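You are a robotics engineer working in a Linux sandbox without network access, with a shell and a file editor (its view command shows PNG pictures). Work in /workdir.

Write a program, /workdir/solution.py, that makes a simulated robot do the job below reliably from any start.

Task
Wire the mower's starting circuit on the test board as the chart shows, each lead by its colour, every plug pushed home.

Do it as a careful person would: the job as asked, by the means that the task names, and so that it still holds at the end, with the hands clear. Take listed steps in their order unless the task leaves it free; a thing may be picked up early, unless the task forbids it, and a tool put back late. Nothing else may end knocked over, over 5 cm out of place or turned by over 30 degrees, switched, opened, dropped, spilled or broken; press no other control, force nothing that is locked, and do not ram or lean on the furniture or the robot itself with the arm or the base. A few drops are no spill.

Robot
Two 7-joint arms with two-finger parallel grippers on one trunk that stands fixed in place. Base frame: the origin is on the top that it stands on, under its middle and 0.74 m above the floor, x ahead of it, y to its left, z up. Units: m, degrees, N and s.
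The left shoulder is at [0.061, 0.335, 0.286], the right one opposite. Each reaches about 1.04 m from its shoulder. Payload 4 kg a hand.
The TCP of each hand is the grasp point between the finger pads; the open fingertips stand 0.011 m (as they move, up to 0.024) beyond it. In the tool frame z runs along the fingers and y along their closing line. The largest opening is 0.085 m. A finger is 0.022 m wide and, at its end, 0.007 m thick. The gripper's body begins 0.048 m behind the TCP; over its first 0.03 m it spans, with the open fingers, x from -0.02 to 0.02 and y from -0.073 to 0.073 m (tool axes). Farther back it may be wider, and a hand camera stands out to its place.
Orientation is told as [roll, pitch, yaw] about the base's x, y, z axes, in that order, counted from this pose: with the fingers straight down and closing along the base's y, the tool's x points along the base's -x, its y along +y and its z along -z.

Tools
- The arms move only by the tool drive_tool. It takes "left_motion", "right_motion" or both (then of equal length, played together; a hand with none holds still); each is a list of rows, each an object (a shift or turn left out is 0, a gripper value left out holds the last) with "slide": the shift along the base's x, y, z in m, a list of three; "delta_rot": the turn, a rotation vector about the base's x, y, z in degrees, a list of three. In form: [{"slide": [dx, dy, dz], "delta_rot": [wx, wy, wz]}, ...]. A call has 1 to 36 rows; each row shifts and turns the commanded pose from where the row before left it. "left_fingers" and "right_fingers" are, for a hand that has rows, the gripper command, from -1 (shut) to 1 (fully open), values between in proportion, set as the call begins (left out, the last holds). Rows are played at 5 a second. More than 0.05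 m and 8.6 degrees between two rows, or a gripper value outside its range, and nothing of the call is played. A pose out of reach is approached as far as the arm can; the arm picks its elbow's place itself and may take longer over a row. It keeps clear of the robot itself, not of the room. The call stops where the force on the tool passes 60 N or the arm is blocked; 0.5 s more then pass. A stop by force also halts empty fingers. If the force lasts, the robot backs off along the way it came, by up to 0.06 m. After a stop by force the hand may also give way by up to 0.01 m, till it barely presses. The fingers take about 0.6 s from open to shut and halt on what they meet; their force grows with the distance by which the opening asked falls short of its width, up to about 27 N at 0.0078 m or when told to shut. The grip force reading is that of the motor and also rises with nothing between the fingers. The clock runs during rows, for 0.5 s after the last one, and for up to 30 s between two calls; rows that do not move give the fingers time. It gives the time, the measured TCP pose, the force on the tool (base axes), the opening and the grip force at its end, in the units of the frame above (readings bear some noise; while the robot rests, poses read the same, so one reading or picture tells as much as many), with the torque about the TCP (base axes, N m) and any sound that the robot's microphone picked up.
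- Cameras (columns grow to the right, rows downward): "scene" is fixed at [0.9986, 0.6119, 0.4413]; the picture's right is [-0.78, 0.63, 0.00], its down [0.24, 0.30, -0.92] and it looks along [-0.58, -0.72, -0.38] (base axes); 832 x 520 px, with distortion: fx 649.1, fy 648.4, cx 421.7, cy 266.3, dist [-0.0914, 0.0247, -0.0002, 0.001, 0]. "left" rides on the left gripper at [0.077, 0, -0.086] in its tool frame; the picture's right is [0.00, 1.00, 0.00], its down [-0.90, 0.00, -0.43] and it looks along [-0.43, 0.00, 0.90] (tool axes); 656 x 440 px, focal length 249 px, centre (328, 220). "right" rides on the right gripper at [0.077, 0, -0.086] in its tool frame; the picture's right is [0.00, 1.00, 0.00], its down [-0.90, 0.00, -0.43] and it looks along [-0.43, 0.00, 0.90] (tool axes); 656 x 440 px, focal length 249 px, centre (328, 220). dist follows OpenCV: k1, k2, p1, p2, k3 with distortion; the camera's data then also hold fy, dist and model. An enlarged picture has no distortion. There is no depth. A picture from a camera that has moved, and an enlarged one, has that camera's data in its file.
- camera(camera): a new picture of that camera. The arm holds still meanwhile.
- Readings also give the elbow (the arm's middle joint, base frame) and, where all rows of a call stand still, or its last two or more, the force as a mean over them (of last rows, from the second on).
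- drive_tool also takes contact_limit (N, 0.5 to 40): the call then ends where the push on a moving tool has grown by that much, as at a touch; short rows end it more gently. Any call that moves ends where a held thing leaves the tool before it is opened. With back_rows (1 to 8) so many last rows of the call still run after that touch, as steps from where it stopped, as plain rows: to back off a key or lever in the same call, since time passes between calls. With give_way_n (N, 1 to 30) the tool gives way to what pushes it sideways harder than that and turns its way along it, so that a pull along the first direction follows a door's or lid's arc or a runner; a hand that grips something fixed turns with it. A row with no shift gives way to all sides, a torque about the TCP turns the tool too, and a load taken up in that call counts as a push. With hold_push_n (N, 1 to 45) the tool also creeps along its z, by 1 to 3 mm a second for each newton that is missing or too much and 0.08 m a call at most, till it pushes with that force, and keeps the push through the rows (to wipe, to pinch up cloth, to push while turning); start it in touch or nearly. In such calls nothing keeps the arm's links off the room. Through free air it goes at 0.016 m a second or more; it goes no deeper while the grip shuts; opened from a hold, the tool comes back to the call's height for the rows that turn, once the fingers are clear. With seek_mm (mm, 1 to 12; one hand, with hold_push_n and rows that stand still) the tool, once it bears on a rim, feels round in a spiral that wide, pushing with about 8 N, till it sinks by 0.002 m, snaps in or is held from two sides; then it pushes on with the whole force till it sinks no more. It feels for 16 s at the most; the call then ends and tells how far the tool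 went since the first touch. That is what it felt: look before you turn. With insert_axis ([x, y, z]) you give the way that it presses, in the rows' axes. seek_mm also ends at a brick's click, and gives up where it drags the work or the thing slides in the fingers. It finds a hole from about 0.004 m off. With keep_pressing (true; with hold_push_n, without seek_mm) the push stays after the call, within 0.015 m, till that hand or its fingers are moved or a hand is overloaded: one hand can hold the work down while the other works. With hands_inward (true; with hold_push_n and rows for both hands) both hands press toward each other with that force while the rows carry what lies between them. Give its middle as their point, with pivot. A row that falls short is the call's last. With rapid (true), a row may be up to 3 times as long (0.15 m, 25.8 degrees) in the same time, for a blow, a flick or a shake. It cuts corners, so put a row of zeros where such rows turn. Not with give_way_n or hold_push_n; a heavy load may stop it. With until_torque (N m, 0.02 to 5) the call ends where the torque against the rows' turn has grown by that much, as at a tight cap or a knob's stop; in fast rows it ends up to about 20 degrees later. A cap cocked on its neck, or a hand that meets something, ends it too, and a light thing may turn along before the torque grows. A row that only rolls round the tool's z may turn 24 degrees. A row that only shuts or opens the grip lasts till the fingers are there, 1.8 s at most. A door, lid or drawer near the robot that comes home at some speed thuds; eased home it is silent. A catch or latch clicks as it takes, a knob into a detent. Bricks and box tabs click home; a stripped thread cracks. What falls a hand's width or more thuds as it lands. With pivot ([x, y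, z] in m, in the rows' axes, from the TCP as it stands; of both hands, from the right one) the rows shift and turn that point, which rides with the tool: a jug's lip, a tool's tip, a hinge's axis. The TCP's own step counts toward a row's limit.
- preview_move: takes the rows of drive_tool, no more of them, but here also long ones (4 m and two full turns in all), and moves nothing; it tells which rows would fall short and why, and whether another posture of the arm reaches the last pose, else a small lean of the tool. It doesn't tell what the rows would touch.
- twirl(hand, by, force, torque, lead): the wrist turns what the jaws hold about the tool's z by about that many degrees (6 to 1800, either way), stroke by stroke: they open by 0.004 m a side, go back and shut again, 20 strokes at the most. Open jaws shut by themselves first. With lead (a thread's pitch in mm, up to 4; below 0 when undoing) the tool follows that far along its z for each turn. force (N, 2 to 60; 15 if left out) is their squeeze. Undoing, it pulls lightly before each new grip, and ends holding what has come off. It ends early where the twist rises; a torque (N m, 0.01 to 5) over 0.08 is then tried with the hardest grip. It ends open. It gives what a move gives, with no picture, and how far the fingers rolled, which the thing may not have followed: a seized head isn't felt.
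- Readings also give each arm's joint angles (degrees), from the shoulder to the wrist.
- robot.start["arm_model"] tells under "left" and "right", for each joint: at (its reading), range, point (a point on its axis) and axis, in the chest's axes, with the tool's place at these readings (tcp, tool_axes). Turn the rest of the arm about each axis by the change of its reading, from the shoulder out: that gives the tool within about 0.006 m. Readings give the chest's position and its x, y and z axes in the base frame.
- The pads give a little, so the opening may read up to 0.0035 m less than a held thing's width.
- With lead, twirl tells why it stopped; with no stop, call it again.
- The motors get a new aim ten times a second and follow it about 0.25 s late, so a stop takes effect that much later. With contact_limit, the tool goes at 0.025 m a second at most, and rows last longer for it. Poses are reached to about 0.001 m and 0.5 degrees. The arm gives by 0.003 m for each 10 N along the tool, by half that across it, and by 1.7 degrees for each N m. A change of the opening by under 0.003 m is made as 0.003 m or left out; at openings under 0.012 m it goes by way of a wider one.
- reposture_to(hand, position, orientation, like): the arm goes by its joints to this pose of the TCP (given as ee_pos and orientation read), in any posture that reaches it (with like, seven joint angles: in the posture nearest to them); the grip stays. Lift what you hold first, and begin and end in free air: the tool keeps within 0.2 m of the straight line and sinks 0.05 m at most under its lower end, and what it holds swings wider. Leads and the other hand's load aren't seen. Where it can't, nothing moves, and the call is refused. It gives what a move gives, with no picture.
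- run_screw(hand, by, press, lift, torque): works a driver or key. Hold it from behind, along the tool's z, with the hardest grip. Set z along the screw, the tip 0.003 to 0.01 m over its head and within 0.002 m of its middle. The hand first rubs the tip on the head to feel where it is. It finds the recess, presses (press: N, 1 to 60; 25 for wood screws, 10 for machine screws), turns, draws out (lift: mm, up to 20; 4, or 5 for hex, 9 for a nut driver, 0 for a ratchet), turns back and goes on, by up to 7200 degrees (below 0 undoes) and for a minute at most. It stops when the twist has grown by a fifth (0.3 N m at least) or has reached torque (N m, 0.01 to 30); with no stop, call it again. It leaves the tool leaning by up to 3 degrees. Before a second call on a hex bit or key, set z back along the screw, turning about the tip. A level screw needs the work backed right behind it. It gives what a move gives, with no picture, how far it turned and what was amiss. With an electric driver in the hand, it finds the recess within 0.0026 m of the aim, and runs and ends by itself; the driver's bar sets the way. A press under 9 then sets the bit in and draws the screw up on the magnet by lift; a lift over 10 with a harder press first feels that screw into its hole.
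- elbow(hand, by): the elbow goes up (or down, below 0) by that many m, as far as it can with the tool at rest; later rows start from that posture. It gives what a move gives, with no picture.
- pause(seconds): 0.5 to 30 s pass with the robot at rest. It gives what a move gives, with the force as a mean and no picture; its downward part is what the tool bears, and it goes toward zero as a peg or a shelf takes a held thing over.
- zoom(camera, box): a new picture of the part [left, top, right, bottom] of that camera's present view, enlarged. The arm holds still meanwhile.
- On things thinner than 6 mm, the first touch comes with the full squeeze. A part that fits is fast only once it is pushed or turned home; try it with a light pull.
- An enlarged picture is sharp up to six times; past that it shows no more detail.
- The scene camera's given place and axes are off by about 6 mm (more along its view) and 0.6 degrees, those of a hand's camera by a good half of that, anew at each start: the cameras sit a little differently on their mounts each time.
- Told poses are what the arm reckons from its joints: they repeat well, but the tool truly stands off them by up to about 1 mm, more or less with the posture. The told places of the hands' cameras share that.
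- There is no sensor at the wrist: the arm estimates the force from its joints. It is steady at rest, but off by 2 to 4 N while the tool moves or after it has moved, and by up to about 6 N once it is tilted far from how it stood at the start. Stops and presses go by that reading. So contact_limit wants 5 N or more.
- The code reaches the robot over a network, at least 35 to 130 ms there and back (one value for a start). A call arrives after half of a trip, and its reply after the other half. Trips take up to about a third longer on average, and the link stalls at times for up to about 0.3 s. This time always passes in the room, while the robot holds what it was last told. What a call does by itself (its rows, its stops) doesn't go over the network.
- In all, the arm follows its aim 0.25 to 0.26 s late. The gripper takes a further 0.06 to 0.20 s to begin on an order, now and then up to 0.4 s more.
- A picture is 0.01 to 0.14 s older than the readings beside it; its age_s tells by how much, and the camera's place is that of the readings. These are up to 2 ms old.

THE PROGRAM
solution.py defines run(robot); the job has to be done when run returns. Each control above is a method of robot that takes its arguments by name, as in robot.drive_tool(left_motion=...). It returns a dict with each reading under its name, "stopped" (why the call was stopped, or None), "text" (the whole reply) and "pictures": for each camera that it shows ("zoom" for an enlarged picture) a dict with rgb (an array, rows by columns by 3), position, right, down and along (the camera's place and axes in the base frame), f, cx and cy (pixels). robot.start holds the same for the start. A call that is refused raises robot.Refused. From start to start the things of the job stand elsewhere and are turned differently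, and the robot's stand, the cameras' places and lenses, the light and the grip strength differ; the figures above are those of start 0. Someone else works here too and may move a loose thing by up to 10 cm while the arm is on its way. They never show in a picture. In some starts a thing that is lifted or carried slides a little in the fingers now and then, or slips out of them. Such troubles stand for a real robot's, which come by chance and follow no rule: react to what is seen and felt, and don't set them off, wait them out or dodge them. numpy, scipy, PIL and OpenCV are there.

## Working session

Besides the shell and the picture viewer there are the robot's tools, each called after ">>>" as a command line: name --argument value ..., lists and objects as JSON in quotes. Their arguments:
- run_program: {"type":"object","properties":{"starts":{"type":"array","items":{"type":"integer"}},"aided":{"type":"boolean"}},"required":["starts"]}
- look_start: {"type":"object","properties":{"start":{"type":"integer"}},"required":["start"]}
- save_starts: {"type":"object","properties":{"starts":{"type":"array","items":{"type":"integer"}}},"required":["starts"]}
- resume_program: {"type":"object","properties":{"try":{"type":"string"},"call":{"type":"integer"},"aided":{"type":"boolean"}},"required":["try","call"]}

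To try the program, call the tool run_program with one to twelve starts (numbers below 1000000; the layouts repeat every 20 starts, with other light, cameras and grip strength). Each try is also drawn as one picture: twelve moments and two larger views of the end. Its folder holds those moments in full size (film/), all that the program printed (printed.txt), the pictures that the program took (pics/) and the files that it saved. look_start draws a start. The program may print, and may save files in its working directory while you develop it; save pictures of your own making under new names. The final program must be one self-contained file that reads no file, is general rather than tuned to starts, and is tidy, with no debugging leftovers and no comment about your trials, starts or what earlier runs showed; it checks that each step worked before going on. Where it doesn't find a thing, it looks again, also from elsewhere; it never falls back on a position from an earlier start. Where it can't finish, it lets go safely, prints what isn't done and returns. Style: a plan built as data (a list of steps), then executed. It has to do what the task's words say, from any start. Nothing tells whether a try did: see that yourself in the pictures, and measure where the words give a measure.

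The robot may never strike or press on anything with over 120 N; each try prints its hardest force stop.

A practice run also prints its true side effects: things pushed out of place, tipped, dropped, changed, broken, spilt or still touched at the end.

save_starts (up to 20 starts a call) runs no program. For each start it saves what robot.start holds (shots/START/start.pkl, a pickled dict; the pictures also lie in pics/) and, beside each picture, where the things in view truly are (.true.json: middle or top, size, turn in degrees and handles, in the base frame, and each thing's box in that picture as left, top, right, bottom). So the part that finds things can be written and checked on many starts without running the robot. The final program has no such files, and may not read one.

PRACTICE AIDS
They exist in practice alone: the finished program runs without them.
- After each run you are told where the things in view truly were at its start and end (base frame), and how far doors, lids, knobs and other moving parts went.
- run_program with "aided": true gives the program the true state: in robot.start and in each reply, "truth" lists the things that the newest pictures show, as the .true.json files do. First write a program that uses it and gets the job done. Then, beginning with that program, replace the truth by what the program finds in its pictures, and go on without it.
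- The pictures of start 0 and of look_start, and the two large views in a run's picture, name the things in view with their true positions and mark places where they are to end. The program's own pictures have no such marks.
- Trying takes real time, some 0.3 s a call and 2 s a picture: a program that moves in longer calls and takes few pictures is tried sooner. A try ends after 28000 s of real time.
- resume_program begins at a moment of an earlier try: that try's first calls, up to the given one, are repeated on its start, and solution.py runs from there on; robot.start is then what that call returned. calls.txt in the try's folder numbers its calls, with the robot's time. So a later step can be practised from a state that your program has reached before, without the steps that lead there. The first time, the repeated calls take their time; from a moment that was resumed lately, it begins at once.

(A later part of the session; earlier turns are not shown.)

>>> run_program --starts '[1012,1013,1014,1015,1016,1017,1018,1019,1020,1021,1022,1023]' --aided false

```text
start 1012: the program ran to its end; ended at 1515 s after 872 calls; force stops 0; side effects: none; picture: runs/050_start1012/film.png
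truly, at the start (base frame, m): red lead middle [0.444, -0.432, 0.003]; red plug middle [0.569, -0.425, 0.006], turned 104.0 degrees; red plug middle [0.558, -0.378, 0.006], turned 104.0 degrees; blue lead middle [0.497, 0.23, 0.003]; blue plug middle [0.579, 0.165, 0.006], turned 98.0 degrees; blue plug middle [0.573, 0.213, 0.006], turned 98.0 degrees; black lead middle [0.31, -0.282, 0.003]; black plug middle [0.435, -0.29, 0.006], turned 97.0 degrees; black plug middle [0.429, -0.242, 0.006], turned 97.0 degrees; yellow lead middle [0.313, 0.45, 0.003]; yellow plug middle [0.406, 0.375, 0.006], turned 61.0 degrees; yellow plug middle [0.429, 0.417, 0.006], turned 61.0 degrees; wiring chart middle [0.175, -0.029, 0.133], turned 95.0 degrees
truly, at the end (base frame, m): red lead middle [0.34, 0.0, 0.17]; red plug middle [0.361, -0.101, 0.109], turned -165.0 degrees; red plug middle [0.356, 0.1, 0.083], turned -164.0 degrees; blue lead middle [0.41, 0.138, 0.084]; blue plug middle [0.356, 0.146, 0.083], turned 113.0 degrees; blue plug middle [0.466, 0.053, 0.063], turned 100.0 degrees; black lead middle [0.409, -0.069, 0.179]; black plug middle [0.466, 0.007, 0.063], turned 60.0 degrees; black plug middle [0.361, -0.169, 0.109], turned 115.0 degrees; yellow lead middle [0.445, 0.02, 0.093]; yellow plug middle [0.356, 0.054, 0.083], turned -33.0 degrees; yellow plug middle [0.466, -0.088, 0.063], turned 119.0 degrees
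All four leads are wired as the chart shows.

start 1013: the program ran to its end; ended at 1254 s after 712 calls; force stops 0; side effects: none; picture: runs/050_start1013/film.png
truly, at the start (base frame, m): red lead middle [0.345, -0.458, 0.003]; red plug middle [0.451, -0.525, 0.006], turned 68.0 degrees; red plug middle [0.468, -0.48, 0.006], turned 68.0 degrees; blue lead middle [0.309, 0.27, 0.003]; blue plug middle [0.409, 0.234, 0.006], turned 83.0 degrees; blue plug middle [0.414, 0.281, 0.006], turned 83.0 degrees; black lead middle [0.4, -0.376, 0.003]; black plug middle [0.52, -0.414, 0.006], turned 83.0 degrees; black plug middle [0.525, -0.366, 0.006], turned 83.0 degrees; yellow lead middle [0.45, 0.386, 0.003]; yellow plug middle [0.529, 0.311, 0.006], turned 59.0 degrees; yellow plug middle [0.553, 0.352, 0.006], turned 59.0 degrees; wiring chart middle [0.183, 0.029, 0.133], turned 84.0 degrees
truly, at the end (base frame, m): red lead middle [0.307, -0.1, 0.141]; red plug middle [0.356, 0.0, 0.083], turned 35.0 degrees; red plug middle [0.361, -0.201, 0.109], turned 61.0 degrees; blue lead middle [0.407, -0.014, 0.159]; blue plug middle [0.356, 0.046, 0.083], turned 119.0 degrees; blue plug middle [0.466, -0.047, 0.063], turned 80.0 degrees; black lead middle [0.377, -0.157, 0.13]; black plug middle [0.466, -0.093, 0.063], turned 16.0 degrees; black plug middle [0.361, -0.269, 0.109], turned -15.0 degrees; yellow lead middle [0.4, -0.157, 0.129]; yellow plug middle [0.466, -0.188, 0.063], turned 60.0 degrees; yellow plug middle [0.356, -0.046, 0.083], turned -28.0 degrees; leaflet middle [0.093, 0.79, 0.133], turned 90.0 degrees
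All four leads are wired as the chart shows.

start 1014: the program ran to its end; ended at 951 s after 560 calls; force stops 0; side effects: none; picture: runs/050_start1014/film.png
truly, at the start (base frame, m): red lead middle [0.158, -0.863, 0.003]; red plug middle [0.273, -0.915, 0.006], turned 77.0 degrees; red plug middle [0.284, -0.868, 0.006], turned 77.0 degrees; blue lead middle [0.098, -0.168, 0.003]; blue plug middle [0.204, -0.163, 0.006], turned 106.0 degrees; blue plug middle [0.19, -0.117, 0.006], turned 106.0 degrees; black lead middle [0.246, -0.781, 0.003]; black plug middle [0.369, -0.805, 0.006], turned 89.0 degrees; black plug middle [0.369, -0.758, 0.006], turned 89.0 degrees; yellow lead middle [0.246, -0.144, 0.003]; yellow plug middle [0.364, -0.123, 0.006], turned 112.0 degrees; yellow plug middle [0.347, -0.078, 0.006], turned 112.0 degrees; wiring chart middle [-0.098, -0.599, 0.133], turned 88.0 degrees; rusty rewind spring middle [0.332, 0.09, 0.006], turned 90.0 degrees
truly, at the end (base frame, m): red lead middle [0.114, -0.502, 0.136]; red plug middle [0.161, -0.601, 0.109], turned 104.0 degrees; red plug middle [0.156, -0.4, 0.083], turned -162.0 degrees; blue lead middle [0.194, -0.425, 0.144]; blue plug middle [0.156, -0.354, 0.083], turned 118.0 degrees; blue plug middle [0.266, -0.447, 0.063], turned 169.0 degrees; black lead middle [0.217, -0.62, 0.095]; black plug middle [0.266, -0.493, 0.063], turned 16.0 degrees; black plug middle [0.161, -0.669, 0.109], turned 118.0 degrees; yellow lead middle [0.213, -0.478, 0.084]; yellow plug middle [0.266, -0.588, 0.063], turned -75.0 degrees; yellow plug middle [0.156, -0.446, 0.083], turned 57.0 degrees
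All four leads are wired as the chart shows.

start 1015: the program ran to its end; ended at 1017 s after 602 calls; force stops 0; side effects: none; picture: runs/050_start1015/film.png
truly, at the start (base frame, m): red lead middle [0.105, -0.66, 0.003]; red plug middle [0.228, -0.682, 0.006], turned 91.0 degrees; red plug middle [0.227, -0.634, 0.006], turned 91.0 degrees; blue lead middle [0.242, -0.158, 0.003]; blue plug middle [0.35, -0.14, 0.006], turned 128.0 degrees; blue plug middle [0.321, -0.102, 0.006], turned 128.0 degrees; black lead middle [0.259, -0.737, 0.003]; black plug middle [0.377, -0.695, 0.006], turned 120.0 degrees; black plug middle [0.353, -0.654, 0.006], turned 120.0 degrees; yellow lead middle [0.179, -0.007, 0.003]; yellow plug middle [0.3, -0.004, 0.006], turned 103.0 degrees; yellow plug middle [0.289, 0.043, 0.006], turned 103.0 degrees; rusty rewind spring middle [0.332, 0.19, 0.006], turned 90.0 degrees; yellow scrap tray middle [0.142, 0.16, 0.014], turned 90.0 degrees
truly, at the end (base frame, m): red lead middle [0.193, -0.406, 0.17]; red plug middle [0.156, -0.3, 0.083], turned 44.0 degrees; red plug middle [0.161, -0.501, 0.109], turned -88.0 degrees; blue lead middle [0.237, -0.272, 0.151]; blue plug middle [0.156, -0.254, 0.083], turned 94.0 degrees; blue plug middle [0.266, -0.347, 0.063], turned 51.0 degrees; black lead middle [0.219, -0.521, 0.109]; black plug middle [0.266, -0.393, 0.063], turned 31.0 degrees; black plug middle [0.161, -0.569, 0.109], turned 122.0 degrees; yellow lead middle [0.182, -0.439, 0.141]; yellow plug middle [0.266, -0.488, 0.063], turned 18.0 degrees; yellow plug middle [0.156, -0.346, 0.083], turned 78.0 degrees
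All four leads are wired as the chart shows.

start 1016: the program ran to its end; ended at 1790 s after 998 calls; force stops 0; side effects: none; picture: runs/050_start1016/film.png
truly, at the start (base frame, m): red lead middle [0.1, -0.816, 0.003]; red plug middle [0.224, -0.827, 0.006], turned 96.0 degrees; red plug middle [0.219, -0.779, 0.006], turned 96.0 degrees; blue lead middle [0.25, -0.163, 0.003]; blue plug middle [0.356, -0.18, 0.006], turned 100.0 degrees; blue plug middle [0.347, -0.133, 0.006], turned 100.0 degrees; black lead middle [0.159, -0.652, 0.003]; black plug middle [0.277, -0.69, 0.006], turned 80.0 degrees; black plug middle [0.286, -0.643, 0.006], turned 80.0 degrees; yellow lead middle [0.2, -0.027, 0.003]; yellow plug middle [0.312, -0.07, 0.006], turned 80.0 degrees; yellow plug middle [0.32, -0.023, 0.006], turned 80.0 degrees; rusty rewind spring middle [0.332, 0.19, 0.006], turned 90.0 degrees
truly, at the end (base frame, m): red lead middle [0.122, -0.407, 0.127]; red plug middle [0.161, -0.501, 0.109], turned -115.0 degrees; red plug middle [0.156, -0.3, 0.084], turned 45.0 degrees; blue lead middle [0.204, -0.334, 0.15]; blue plug middle [0.156, -0.254, 0.083], turned 92.0 degrees; blue plug middle [0.266, -0.347, 0.063], turned -12.0 degrees; black lead middle [0.199, -0.46, 0.17]; black plug middle [0.266, -0.393, 0.063], turned 15.0 degrees; black plug middle [0.161, -0.569, 0.109], turned 92.0 degrees; yellow lead middle [0.205, -0.403, 0.111]; yellow plug middle [0.156, -0.346, 0.083], turned 114.0 degrees; yellow plug middle [0.266, -0.488, 0.063], turned 106.0 degrees
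All four leads are wired as the chart shows.

start 1017: the program ran to its end; ended at 1643 s after 957 calls; force stops 0; side effects: none; picture: runs/050_start1017/film.png
truly, at the start (base frame, m): red lead middle [0.128, -0.883, 0.002]; red plug middle [0.248, -0.846, 0.006], turned 119.0 degrees; red plug middle [0.221, -0.799, 0.006], turned 119.0 degrees; blue lead middle [0.134, -0.182, 0.003]; black lead middle [0.268, -0.785, 0.003]; black plug middle [0.384, -0.738, 0.006], turned 123.0 degrees; black plug middle [0.358, -0.698, 0.006], turned 123.0 degrees; yellow lead middle [0.259, -0.087, 0.003]; yellow plug middle [0.372, -0.128, 0.006], turned 82.0 degrees; yellow plug middle [0.379, -0.081, 0.006], turned 82.0 degrees; rusty rewind spring middle [0.332, 0.14, 0.006], turned 90.0 degrees; wiring chart middle [-0.11, -0.548, 0.133], turned 94.0 degrees
truly, at the end (base frame, m): red lead middle [0.115, -0.452, 0.139]; red plug middle [0.161, -0.551, 0.109], turned 94.0 degrees; red plug middle [0.156, -0.35, 0.083], turned -167.0 degrees; blue lead middle [0.218, -0.372, 0.1]; blue plug middle [0.266, -0.397, 0.063], turned -176.0 degrees; blue plug middle [0.156, -0.304, 0.083], turned 92.0 degrees; black lead middle [0.213, -0.57, 0.099]; black plug middle [0.266, -0.443, 0.063], turned 15.0 degrees; black plug middle [0.161, -0.619, 0.109], turned 117.0 degrees; yellow lead middle [0.219, -0.431, 0.087]; yellow plug middle [0.156, -0.396, 0.083], turned 42.0 degrees; yellow plug middle [0.266, -0.538, 0.063], turned -141.0 degrees
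All four leads are wired as the chart shows.

start 1018: the program ran to its end; ended at 1732 s after 922 calls; force stops 0; side effects: none; picture: runs/050_start1018/film.png
truly, at the start (base frame, m): red lead middle [0.199, -0.845, 0.001]; red plug middle [0.32, -0.812, 0.006], turned 117.0 degrees; red plug middle [0.299, -0.77, 0.006], turned 117.0 degrees; blue lead middle [0.261, -0.095, 0.003]; blue plug middle [0.359, -0.136, 0.006], turned 81.0 degrees; blue plug middle [0.366, -0.088, 0.006], turned 81.0 degrees; black lead middle [0.202, -0.655, 0.003]; black plug middle [0.316, -0.704, 0.006], turned 74.0 degrees; black plug middle [0.329, -0.658, 0.006], turned 74.0 degrees; yellow lead middle [0.191, 0.058, 0.003]; yellow plug middle [0.291, 0.006, 0.006], turned 61.0 degrees; yellow plug middle [0.314, 0.048, 0.006], turned 61.0 degrees; rusty rewind spring middle [0.332, 0.19, 0.006], turned 90.0 degrees; yellow scrap tray middle [0.142, 0.16, 0.014], turned 90.0 degrees; rope reel middle [0.212, 0.31, 0.014], turned 90.0 degrees
truly, at the end (base frame, m): red lead middle [0.124, -0.415, 0.142]; red plug middle [0.161, -0.501, 0.109], turned 33.0 degrees; red plug middle [0.156, -0.3, 0.084], turned -15.0 degrees; blue lead middle [0.207, -0.274, 0.1]; blue plug middle [0.266, -0.347, 0.063], turned 74.0 degrees; blue plug middle [0.156, -0.254, 0.083], turned -73.0 degrees; black lead middle [0.203, -0.467, 0.167]; black plug middle [0.266, -0.393, 0.063], turned 15.0 degrees; black plug middle [0.161, -0.569, 0.109], turned 104.0 degrees; yellow lead middle [0.195, -0.399, 0.09]; yellow plug middle [0.266, -0.488, 0.063], turned 151.0 degrees; yellow plug middle [0.156, -0.346, 0.083], turned 56.0 degrees
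All four leads are wired as the chart shows.

start 1019: the program ran to its end; ended at 1174 s after 641 calls; force stops 0; side effects: none; picture: runs/050_start1019/film.png
truly, at the start (base frame, m): red lead middle [0.162, -0.872, 0.003]; red plug middle [0.279, -0.829, 0.006], turned 121.0 degrees; red plug middle [0.255, -0.788, 0.006], turned 120.0 degrees; blue lead middle [0.228, -0.197, 0.003]; blue plug middle [0.334, -0.184, 0.006], turned 113.0 degrees; blue plug middle [0.316, -0.14, 0.006], turned 113.0 degrees; black lead middle [0.226, -0.777, 0.003]; black plug middle [0.351, -0.788, 0.006], turned 96.0 degrees; black plug middle [0.346, -0.74, 0.006], turned 96.0 degrees; yellow lead middle [0.216, -0.021, 0.003]; yellow plug middle [0.332, -0.05, 0.006], turned 88.0 degrees; yellow plug middle [0.334, -0.002, 0.006], turned 88.0 degrees; rusty rewind spring middle [0.332, 0.14, 0.006], turned 90.0 degrees; wiring chart middle [-0.13, -0.56, 0.133], turned 91.0 degrees; yellow scrap tray middle [0.142, 0.11, 0.014], turned 90.0 degrees; rope reel middle [0.212, 0.26, 0.014], turned 90.0 degrees
truly, at the end (base frame, m): red lead middle [0.122, -0.448, 0.173]; red plug middle [0.156, -0.35, 0.083], turned 17.0 degrees; red plug middle [0.161, -0.551, 0.109], turned 121.0 degrees; blue lead middle [0.202, -0.331, 0.087]; blue plug middle [0.156, -0.304, 0.083], turned 135.0 degrees; blue plug middle [0.266, -0.397, 0.063], turned -121.0 degrees; black lead middle [0.185, -0.568, 0.123]; black plug middle [0.161, -0.619, 0.109], turned 123.0 degrees; black plug middle [0.266, -0.443, 0.063], turned -180.0 degrees; yellow lead middle [0.233, -0.444, 0.139]; yellow plug middle [0.266, -0.538, 0.063], turned 13.0 degrees; yellow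 plug middle [0.156, -0.396, 0.083], turned 48.0 degrees
All four leads are wired as the chart shows.

start 1020: the program ran to its end; ended at 965 s after 554 calls; force stops 0; side effects: none; picture: runs/050_start1020/film.png
truly, at the start (base frame, m): red lead middle [0.424, -0.547, 0.001]; red plug middle [0.546, -0.518, 0.006], turned 115.0 degrees; red plug middle [0.526, -0.475, 0.006], turned 115.0 degrees; blue lead middle [0.338, 0.18, 0.003]; blue plug middle [0.432, 0.141, 0.006], turned 84.0 degrees; blue plug middle [0.437, 0.189, 0.006], turned 84.0 degrees; black lead middle [0.418, -0.359, 0.003]; black plug middle [0.535, -0.403, 0.006], turned 81.0 degrees; black plug middle [0.543, -0.355, 0.006], turned 81.0 degrees; yellow lead middle [0.338, 0.284, 0.003]; yellow plug middle [0.458, 0.276, 0.006], turned 98.0 degrees; yellow plug middle [0.452, 0.324, 0.006], turned 98.0 degrees; wiring chart middle [0.189, 0.011, 0.133], turned 91.0 degrees
truly, at the end (base frame, m): red lead middle [0.318, -0.1, 0.157]; red plug middle [0.361, -0.201, 0.109], turned 136.0 degrees; red plug middle [0.356, 0.0, 0.083], turned -145.0 degrees; blue lead middle [0.415, 0.032, 0.149]; blue plug middle [0.356, 0.046, 0.083], turned 73.0 degrees; blue plug middle [0.466, -0.047, 0.063], turned 95.0 degrees; black lead middle [0.396, -0.209, 0.119]; black plug middle [0.466, -0.093, 0.063], turned 10.0 degrees; black plug middle [0.361, -0.269, 0.109], turned -15.0 degrees; yellow lead middle [0.38, -0.135, 0.139]; yellow plug middle [0.466, -0.188, 0.063], turned 17.0 degrees; yellow plug middle [0.356, -0.046, 0.083], turned 73.0 degrees; leaflet middle [0.093, 0.79, 0.133], turned 90.0 degrees
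All four leads are wired as the chart shows.

start 1021: the program ran to its end; ended at 1293 s after 718 calls; force stops 0; side effects: none; picture: runs/050_start1021/film.png
truly, at the start (base frame, m): red lead middle [0.375, -0.521, 0.003]; red plug middle [0.5, -0.513, 0.006], turned 104.0 degrees; red plug middle [0.488, -0.467, 0.006], turned 104.0 degrees; blue lead middle [0.386, 0.201, 0.003]; blue plug middle [0.488, 0.173, 0.006], turned 88.0 degrees; blue plug middle [0.49, 0.221, 0.006], turned 87.0 degrees; black lead middle [0.307, -0.372, 0.003]; black plug middle [0.419, -0.428, 0.006], turned 75.0 degrees; black plug middle [0.432, -0.382, 0.006], turned 75.0 degrees; yellow lead middle [0.393, 0.296, 0.003]; yellow plug middle [0.513, 0.283, 0.006], turned 95.0 degrees; yellow plug middle [0.508, 0.331, 0.006], turned 95.0 degrees; wiring chart middle [0.189, -0.024, 0.133], turned 90.0 degrees
truly, at the end (base frame, m): red lead middle [0.313, -0.102, 0.15]; red plug middle [0.361, -0.201, 0.109], turned 147.0 degrees; red plug middle [0.356, 0.0, 0.083], turned -158.0 degrees; blue lead middle [0.411, -0.016, 0.077]; blue plug middle [0.466, -0.047, 0.063], turned 94.0 degrees; blue plug middle [0.356, 0.046, 0.083], turned 4.0 degrees; black lead middle [0.382, -0.155, 0.153]; black plug middle [0.466, -0.093, 0.063], turned -15.0 degrees; black plug middle [0.361, -0.269, 0.109], turned 42.0 degrees; yellow lead middle [0.379, -0.08, 0.105]; yellow plug middle [0.466, -0.188, 0.064], turned -9.0 degrees; yellow plug middle [0.356, -0.046, 0.083], turned 74.0 degrees
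All four leads are wired as the chart shows.

start 1022: the program ran to its end; ended at 1007 s after 557 calls; force stops 0; side effects: none; picture: runs/050_start1022/film.png
truly, at the start (base frame, m): red lead middle [0.172, -0.95, 0.0]; red plug middle [0.292, -0.913, 0.006], turned 118.0 degrees; red plug middle [0.269, -0.871, 0.006], turned 118.0 degrees; blue lead middle [0.291, -0.254, 0.003]; blue plug middle [0.367, -0.331, 0.006], turned 73.0 degrees; blue plug middle [0.381, -0.285, 0.006], turned 73.0 degrees; black lead middle [0.102, -0.845, 0.003]; black plug middle [0.215, -0.792, 0.006], turned 126.0 degrees; black plug middle [0.187, -0.753, 0.006], turned 126.0 degrees; yellow lead middle [0.177, -0.096, 0.003]; yellow plug middle [0.275, -0.166, 0.006], turned 66.0 degrees; yellow plug middle [0.295, -0.123, 0.006], turned 66.0 degrees; rusty rewind spring middle [0.332, 0.09, 0.006], turned 90.0 degrees; yellow scrap tray middle [0.142, 0.06, 0.014], turned 90.0 degrees
truly, at the end (base frame, m): red lead middle [0.115, -0.502, 0.144]; red plug middle [0.161, -0.601, 0.109], turned 105.0 degrees; red plug middle [0.156, -0.4, 0.083], turned 165.0 degrees; blue lead middle [0.207, -0.409, 0.153]; blue plug middle [0.156, -0.354, 0.083], turned 124.0 degrees; blue plug middle [0.266, -0.447, 0.063], turned -160.0 degrees; black lead middle [0.194, -0.561, 0.169]; black plug middle [0.266, -0.493, 0.063], turned 30.0 degrees; black plug middle [0.161, -0.669, 0.109], turned 107.0 degrees; yellow lead middle [0.204, -0.487, 0.083]; yellow plug middle [0.156, -0.446, 0.083], turned 131.0 degrees; yellow plug middle [0.266, -0.588, 0.063], turned 177.0 degrees; wiring chart middle [-0.056, -0.614, 0.133], turned 78.0 degrees
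All four leads are wired as the chart shows.

start 1023: the program ran to its end; ended at 836 s after 478 calls; force stops 0; side effects: none; picture: runs/050_start1023/film.png
truly, at the start (base frame, m): red lead middle [0.341, -0.446, 0.003]; red plug middle [0.451, -0.511, 0.006], turned 68.0 degrees; red plug middle [0.461, -0.469, 0.006], turned 70.0 degrees; blue lead middle [0.359, 0.202, 0.003]; blue plug middle [0.455, 0.158, 0.006], turned 79.0 degrees; blue plug middle [0.464, 0.205, 0.006], turned 79.0 degrees; black lead middle [0.419, -0.396, 0.004]; black plug middle [0.543, -0.383, 0.006], turned 106.0 degrees; black plug middle [0.529, -0.336, 0.006], turned 106.0 degrees; yellow lead middle [0.355, 0.27, 0.003]; yellow plug middle [0.479, 0.277, 0.006], turned 117.0 degrees; yellow plug middle [0.457, 0.319, 0.006], turned 117.0 degrees; wiring chart middle [0.179, 0.027, 0.133], turned 86.0 degrees
truly, at the end (base frame, m): red lead middle [0.321, -0.1, 0.163]; red plug middle [0.361, -0.201, 0.109], turned 168.0 degrees; red plug middle [0.356, 0.0, 0.083], turned -150.0 degrees; blue lead middle [0.424, 0.027, 0.156]; blue plug middle [0.356, 0.046, 0.083], turned 72.0 degrees; blue plug middle [0.466, -0.047, 0.063], turned 91.0 degrees; black lead middle [0.385, -0.211, 0.128]; black plug middle [0.466, -0.093, 0.063], turned 13.0 degrees; black plug middle [0.361, -0.269, 0.109], turned -10.0 degrees; yellow lead middle [0.414, -0.086, 0.13]; yellow plug middle [0.466, -0.188, 0.063], turned -14.0 degrees; yellow plug middle [0.356, -0.046, 0.083], turned 74.0 degrees
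All four leads are wired as the chart shows.
```

```bash
cd /workdir; ls runs | tail -15; cmp solution.py w/final_v3.py && echo same; wc solution.py
```

```text
047_start1001
048_start1001
049_start1001
050_start1012
050_start1013
050_start1014
050_start1015
050_start1016
050_start1017
050_start1018
050_start1019
050_start1020
050_start1021
050_start1022
050_start1023
same
  2463  16365 135569 solution.py
```

```bash
cd /workdir; for s in 1012 1016 1017 1018; do echo "== $s"; ls runs/050_start$s; cat runs/050_start$s/printed.txt | head -60; done
```

```text
== 1012
calls.txt
film
film.png
pics
printed.txt
solution.py
All four leads are wired as the chart shows.
== 1016
calls.txt
film
film.png
pics
printed.txt
solution.py
All four leads are wired as the chart shows.
== 1017
calls.txt
film
film.png
pics
printed.txt
solution.py
All four leads are wired as the chart shows.
== 1018
calls.txt
film
film.png
pics
printed.txt
solution.py
All four leads are wired as the chart shows.
```

View /workdir/runs/050_start1016/film.png

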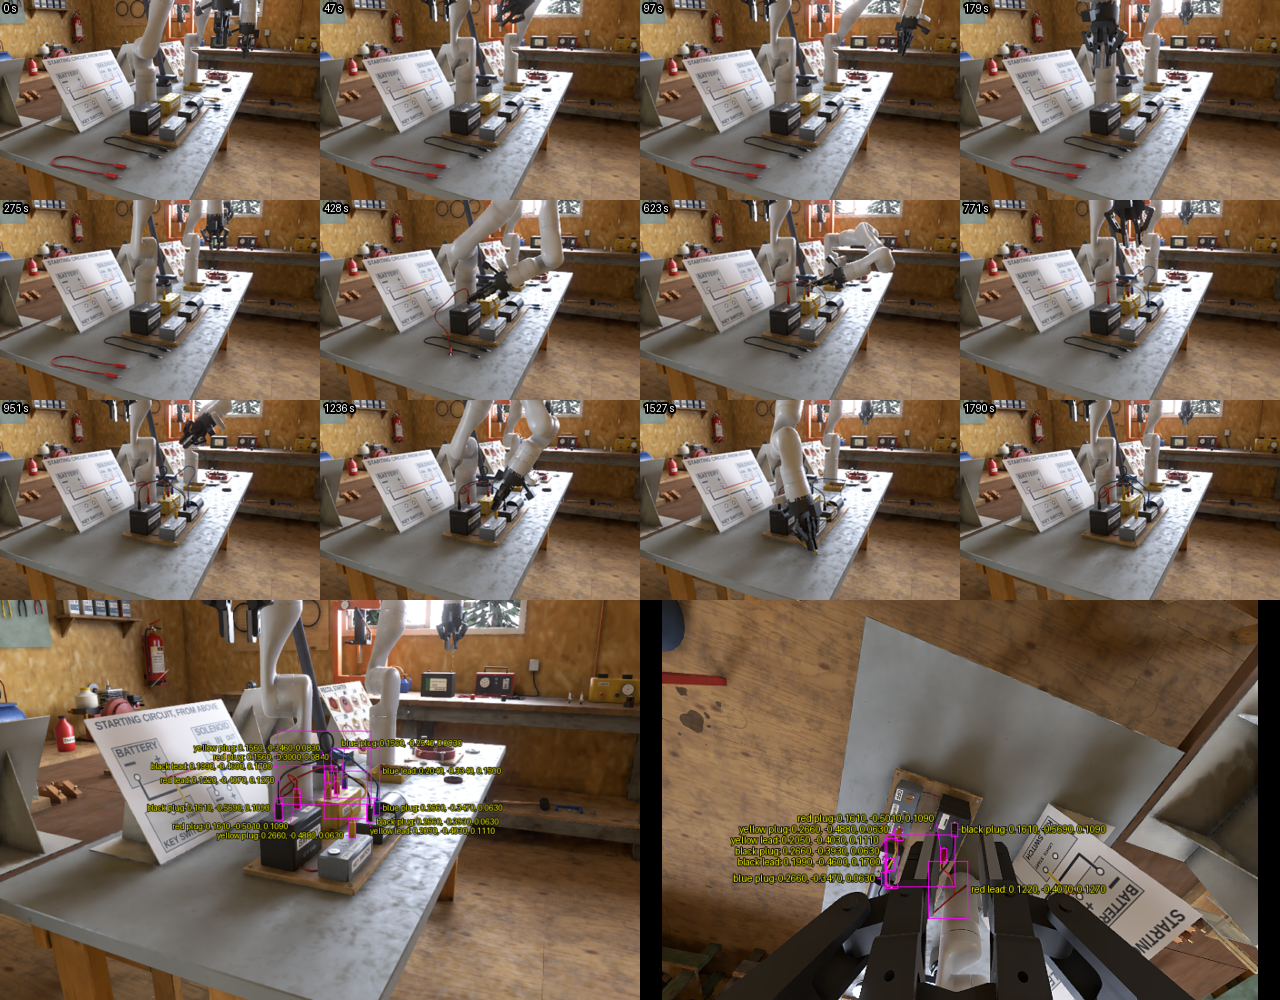

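View /workdir/runs/050_start1018/film.png

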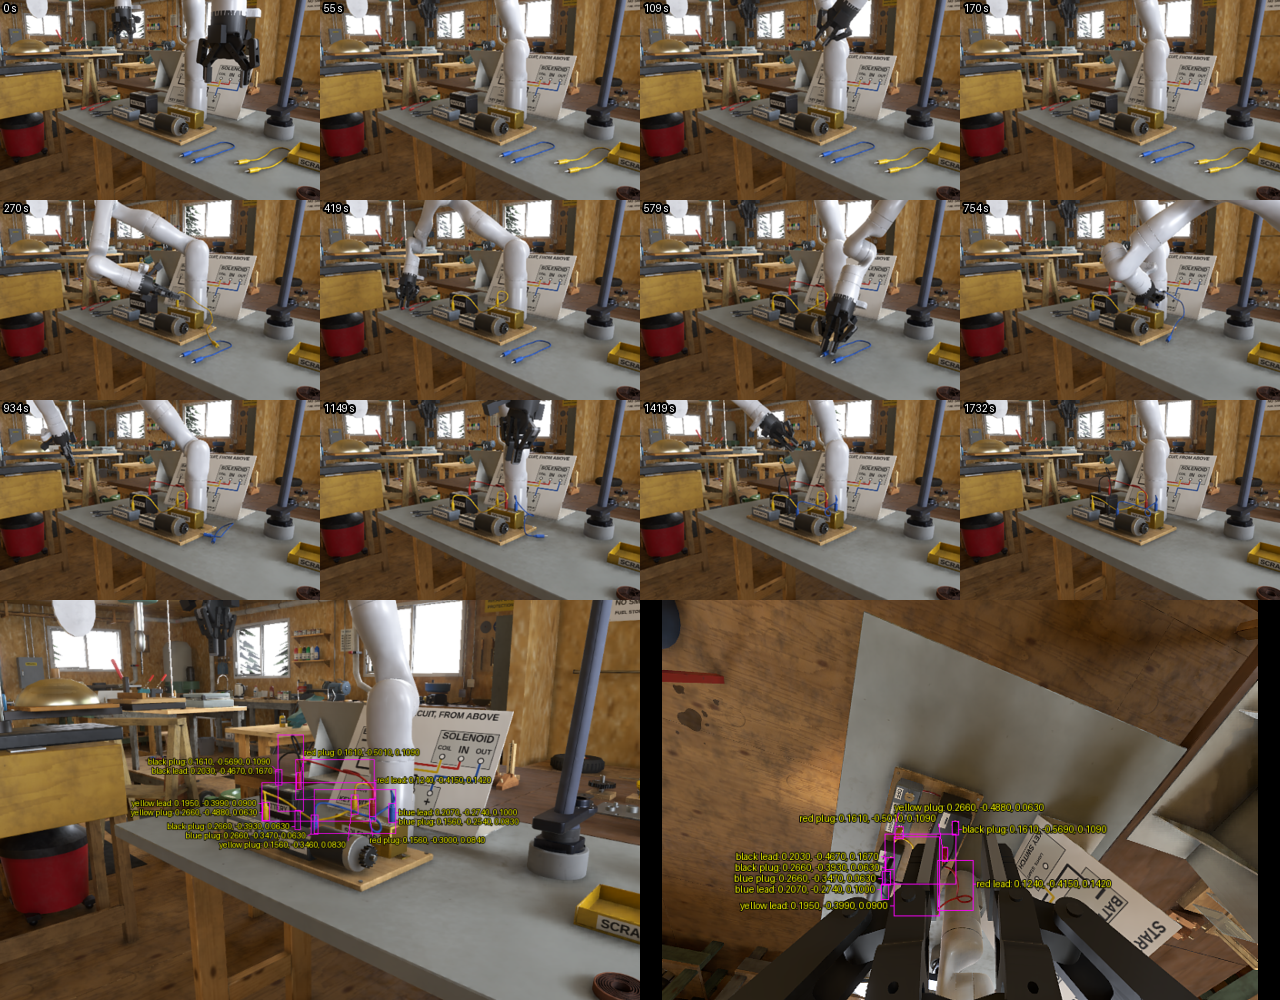

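```bash
cd /workdir; head -c 1500 runs/050_start1016/calls.txt; echo; grep -c . runs/050_start1016/calls.txt; grep -n -i "click\|snap\|thud" runs/050_start1016/calls.txt | head -30; grep -n "def " src/e_touch.py src/f_job.py src/g_run.py
```

```text
1 1.4 s drive_tool
2 2.7 s drive_tool
3 2.8 s camera
4 6.0 s reposture_to
5 8.5 s reposture_to
6 11.0 s reposture_to
7 13.4 s reposture_to
8 18.6 s reposture_to
9 23.7 s reposture_to
10 23.8 s zoom
11 28.8 s reposture_to
12 31.2 s reposture_to
13 33.5 s reposture_to
14 36.4 s reposture_to
15 38.5 s reposture_to
16 41.3 s reposture_to
17 41.4 s camera
18 42.0 s camera
19 46.7 s reposture_to
20 50.8 s reposture_to
21 50.9 s camera
22 55.1 s reposture_to
23 55.2 s camera
24 55.6 s zoom
25 57.7 s reposture_to
26 61.1 s reposture_to
27 64.4 s reposture_to
28 66.0 s reposture_to
29 66.1 s zoom
30 68.5 s reposture_to
31 72.2 s reposture_to
32 75.8 s reposture_to
33 77.3 s reposture_to
34 77.4 s zoom
35 77.6 s zoom
36 79.3 s reposture_to
37 83.0 s reposture_to
38 84.4 s reposture_to
39 84.5 s zoom
40 86.5 s reposture_to
41 89.0 s reposture_to
42 91.5 s reposture_to
43 93.1 s reposture_to
44 93.2 s zoom
45 96.8 s reposture_to
46 99.2 s reposture_to
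47 101.6 s reposture_to
48 103.9 s reposture_to
49 109.6 s reposture_to
50 109.7 s zoom
51 111.4 s reposture_to
52 113.5 s reposture_to
53 114.8 s reposture_to
54 114.9 s zoom
55 116.9 s reposture_to
56 119.0 s reposture_to
57 121.2 s reposture_to
58 124.0 s reposture_to
59 125.6 s reposture_to
60 125.7 s zoom
61 127.5 s reposture_to
62 130.2 s reposture_to
63 132.0 s reposture_to
64 132.1 s zoom
65 132.2 s zoom
66 135.3 s reposture_to
67 137.5 s reposture_to
68 139.7 s reposture_to
69 142.7 s reposture_to
70 145.6 s reposture_to
71 145.7 s
998
src/e_touch.py:16:    def __init__(self, rig, move, colour, askew):
src/e_touch.py:25:    def plug(self):
src/e_touch.py:29:    def picture(self, plug, margin):
src/e_touch.py:32:    def is_clear(self, pose):
src/e_touch.py:37:    def reach(self):
src/e_touch.py:51:    def look_closely(self, expected):
src/e_touch.py:67:    def state_at(self, plug):
src/e_touch.py:74:    def descend(self, state):
src/e_touch.py:81:    def plough(self, plug):
src/e_touch.py:101:    def take(self):
src/e_touch.py:106:    def take_cord(self):
src/e_touch.py:121:    def lift(self, plug):
src/e_touch.py:139:    def check_hold(self):
src/e_touch.py:144:    def measure(self):
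src/e_touch.py:159:    def carry(self):
src/e_touch.py:168:    def pose_for(self, middle, axis):
src/e_touch.py:174:    def lower(self, state):
src/e_touch.py:181:    def put_back(self):
src/e_touch.py:191:    def let_go(self, upset):
src/e_touch.py:210:    def depth(self, hole):
src/e_touch.py:213:    def level_axes(self):
src/e_touch.py:218:    def sight_hole(self, socket):
src/e_touch.py:232:    def sweep(self, hole):
src/e_touch.py:244:    def is_in(self, hole):
src/e_touch.py:256:    def press(self, force, travel):
src/e_touch.py:282:    def enter(self, socket, sweep):
src/e_touch.py:306:    def push_in(self, hole):
src/e_touch.py:313:    def pinch(self, hole, height, opening):
src/e_touch.py:325:    def feels_plug(self, hole):
src/e_touch.py:328:    def gauge(self, hole):
src/e_touch.py:332:    def push_home(self, hole, snapped):
src/e_touch.py:344:    def twist(self, strokes):
src/e_touch.py:351:    def pull_out(self, hole, pose):
src/f_job.py:12:def distinct(plugs, least):
src/f_job.py:24:    def __init__(self, robot):
src/f_job.py:39:    def raise_hands(self):
src/f_job.py:43:    def find_board(self):
src/f_job.py:63:    def study_chart(self):
src/f_job.py:91:    def calibrate_camera(self, hand):
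src/f_job.py:123:    def search(self, low, high, colours, toward=UP):
src/f_job.py:144:    def confirm(self, hand, colour, plug):
src/f_job.py:152:    def survey_table(self):
src/f_job.py:159:    def locate(self, colour):
src/f_job.py:189:    def seated(self, colour):
src/f_job.py:192:    def length(self, colour):
src/f_job.py:195:    def planner(self, colour, partner):
src/f_job.py:198:    def partner_of(self, colour, socket):
src/f_job.py:203:    def grasp(self, move, colour):
src/f_job.py:217:    def handling(self, socket):
src/f_job.py:225:    def record(self, socket, outcome):
src/f_job.py:229:    def doubt(self, socket):
src/f_job.py:232:    def is_done(self, colour):
src/f_job.py:235:    def wire(self, colour):
src/f_job.py:267:    def free_sockets(self, colour):
src/f_job.py:270:    def planner_for(self, colour, plugs, plug):
src/f_job.py:275:    def options(self, colour, plugs):
src/f_job.py:288:    def advance(self, colour, plugs):
src/f_job.py:310:    def lay_down(self, grasp):
src/f_job.py:316:    def tow(self, colour, plugs):
src/f_job.py:335:    def seat(self, grasp, socket):
src/f_job.py:355:    def mend(self, colour, socket):
src/f_job.py:365:    def draw_out(self, colour, socket, again=False):
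src/f_job.py:383:    def lay_out(self, colour, known):
src/f_job.py:398:    def cords_near(self, foot, colours):
src/f_job.py:419:    def dress(self, hand):
src/f_job.py:431:    def swing(self, colour, foot, by_nearer):
src/f_job.py:445:    def inspect(self):
src/f_job.py:469:    def park(self):
src/f_job.py:473:    def report(self):
src/g_run.py:25:def perform(job, step):
src/g_run.py:36:def run(robot):
```

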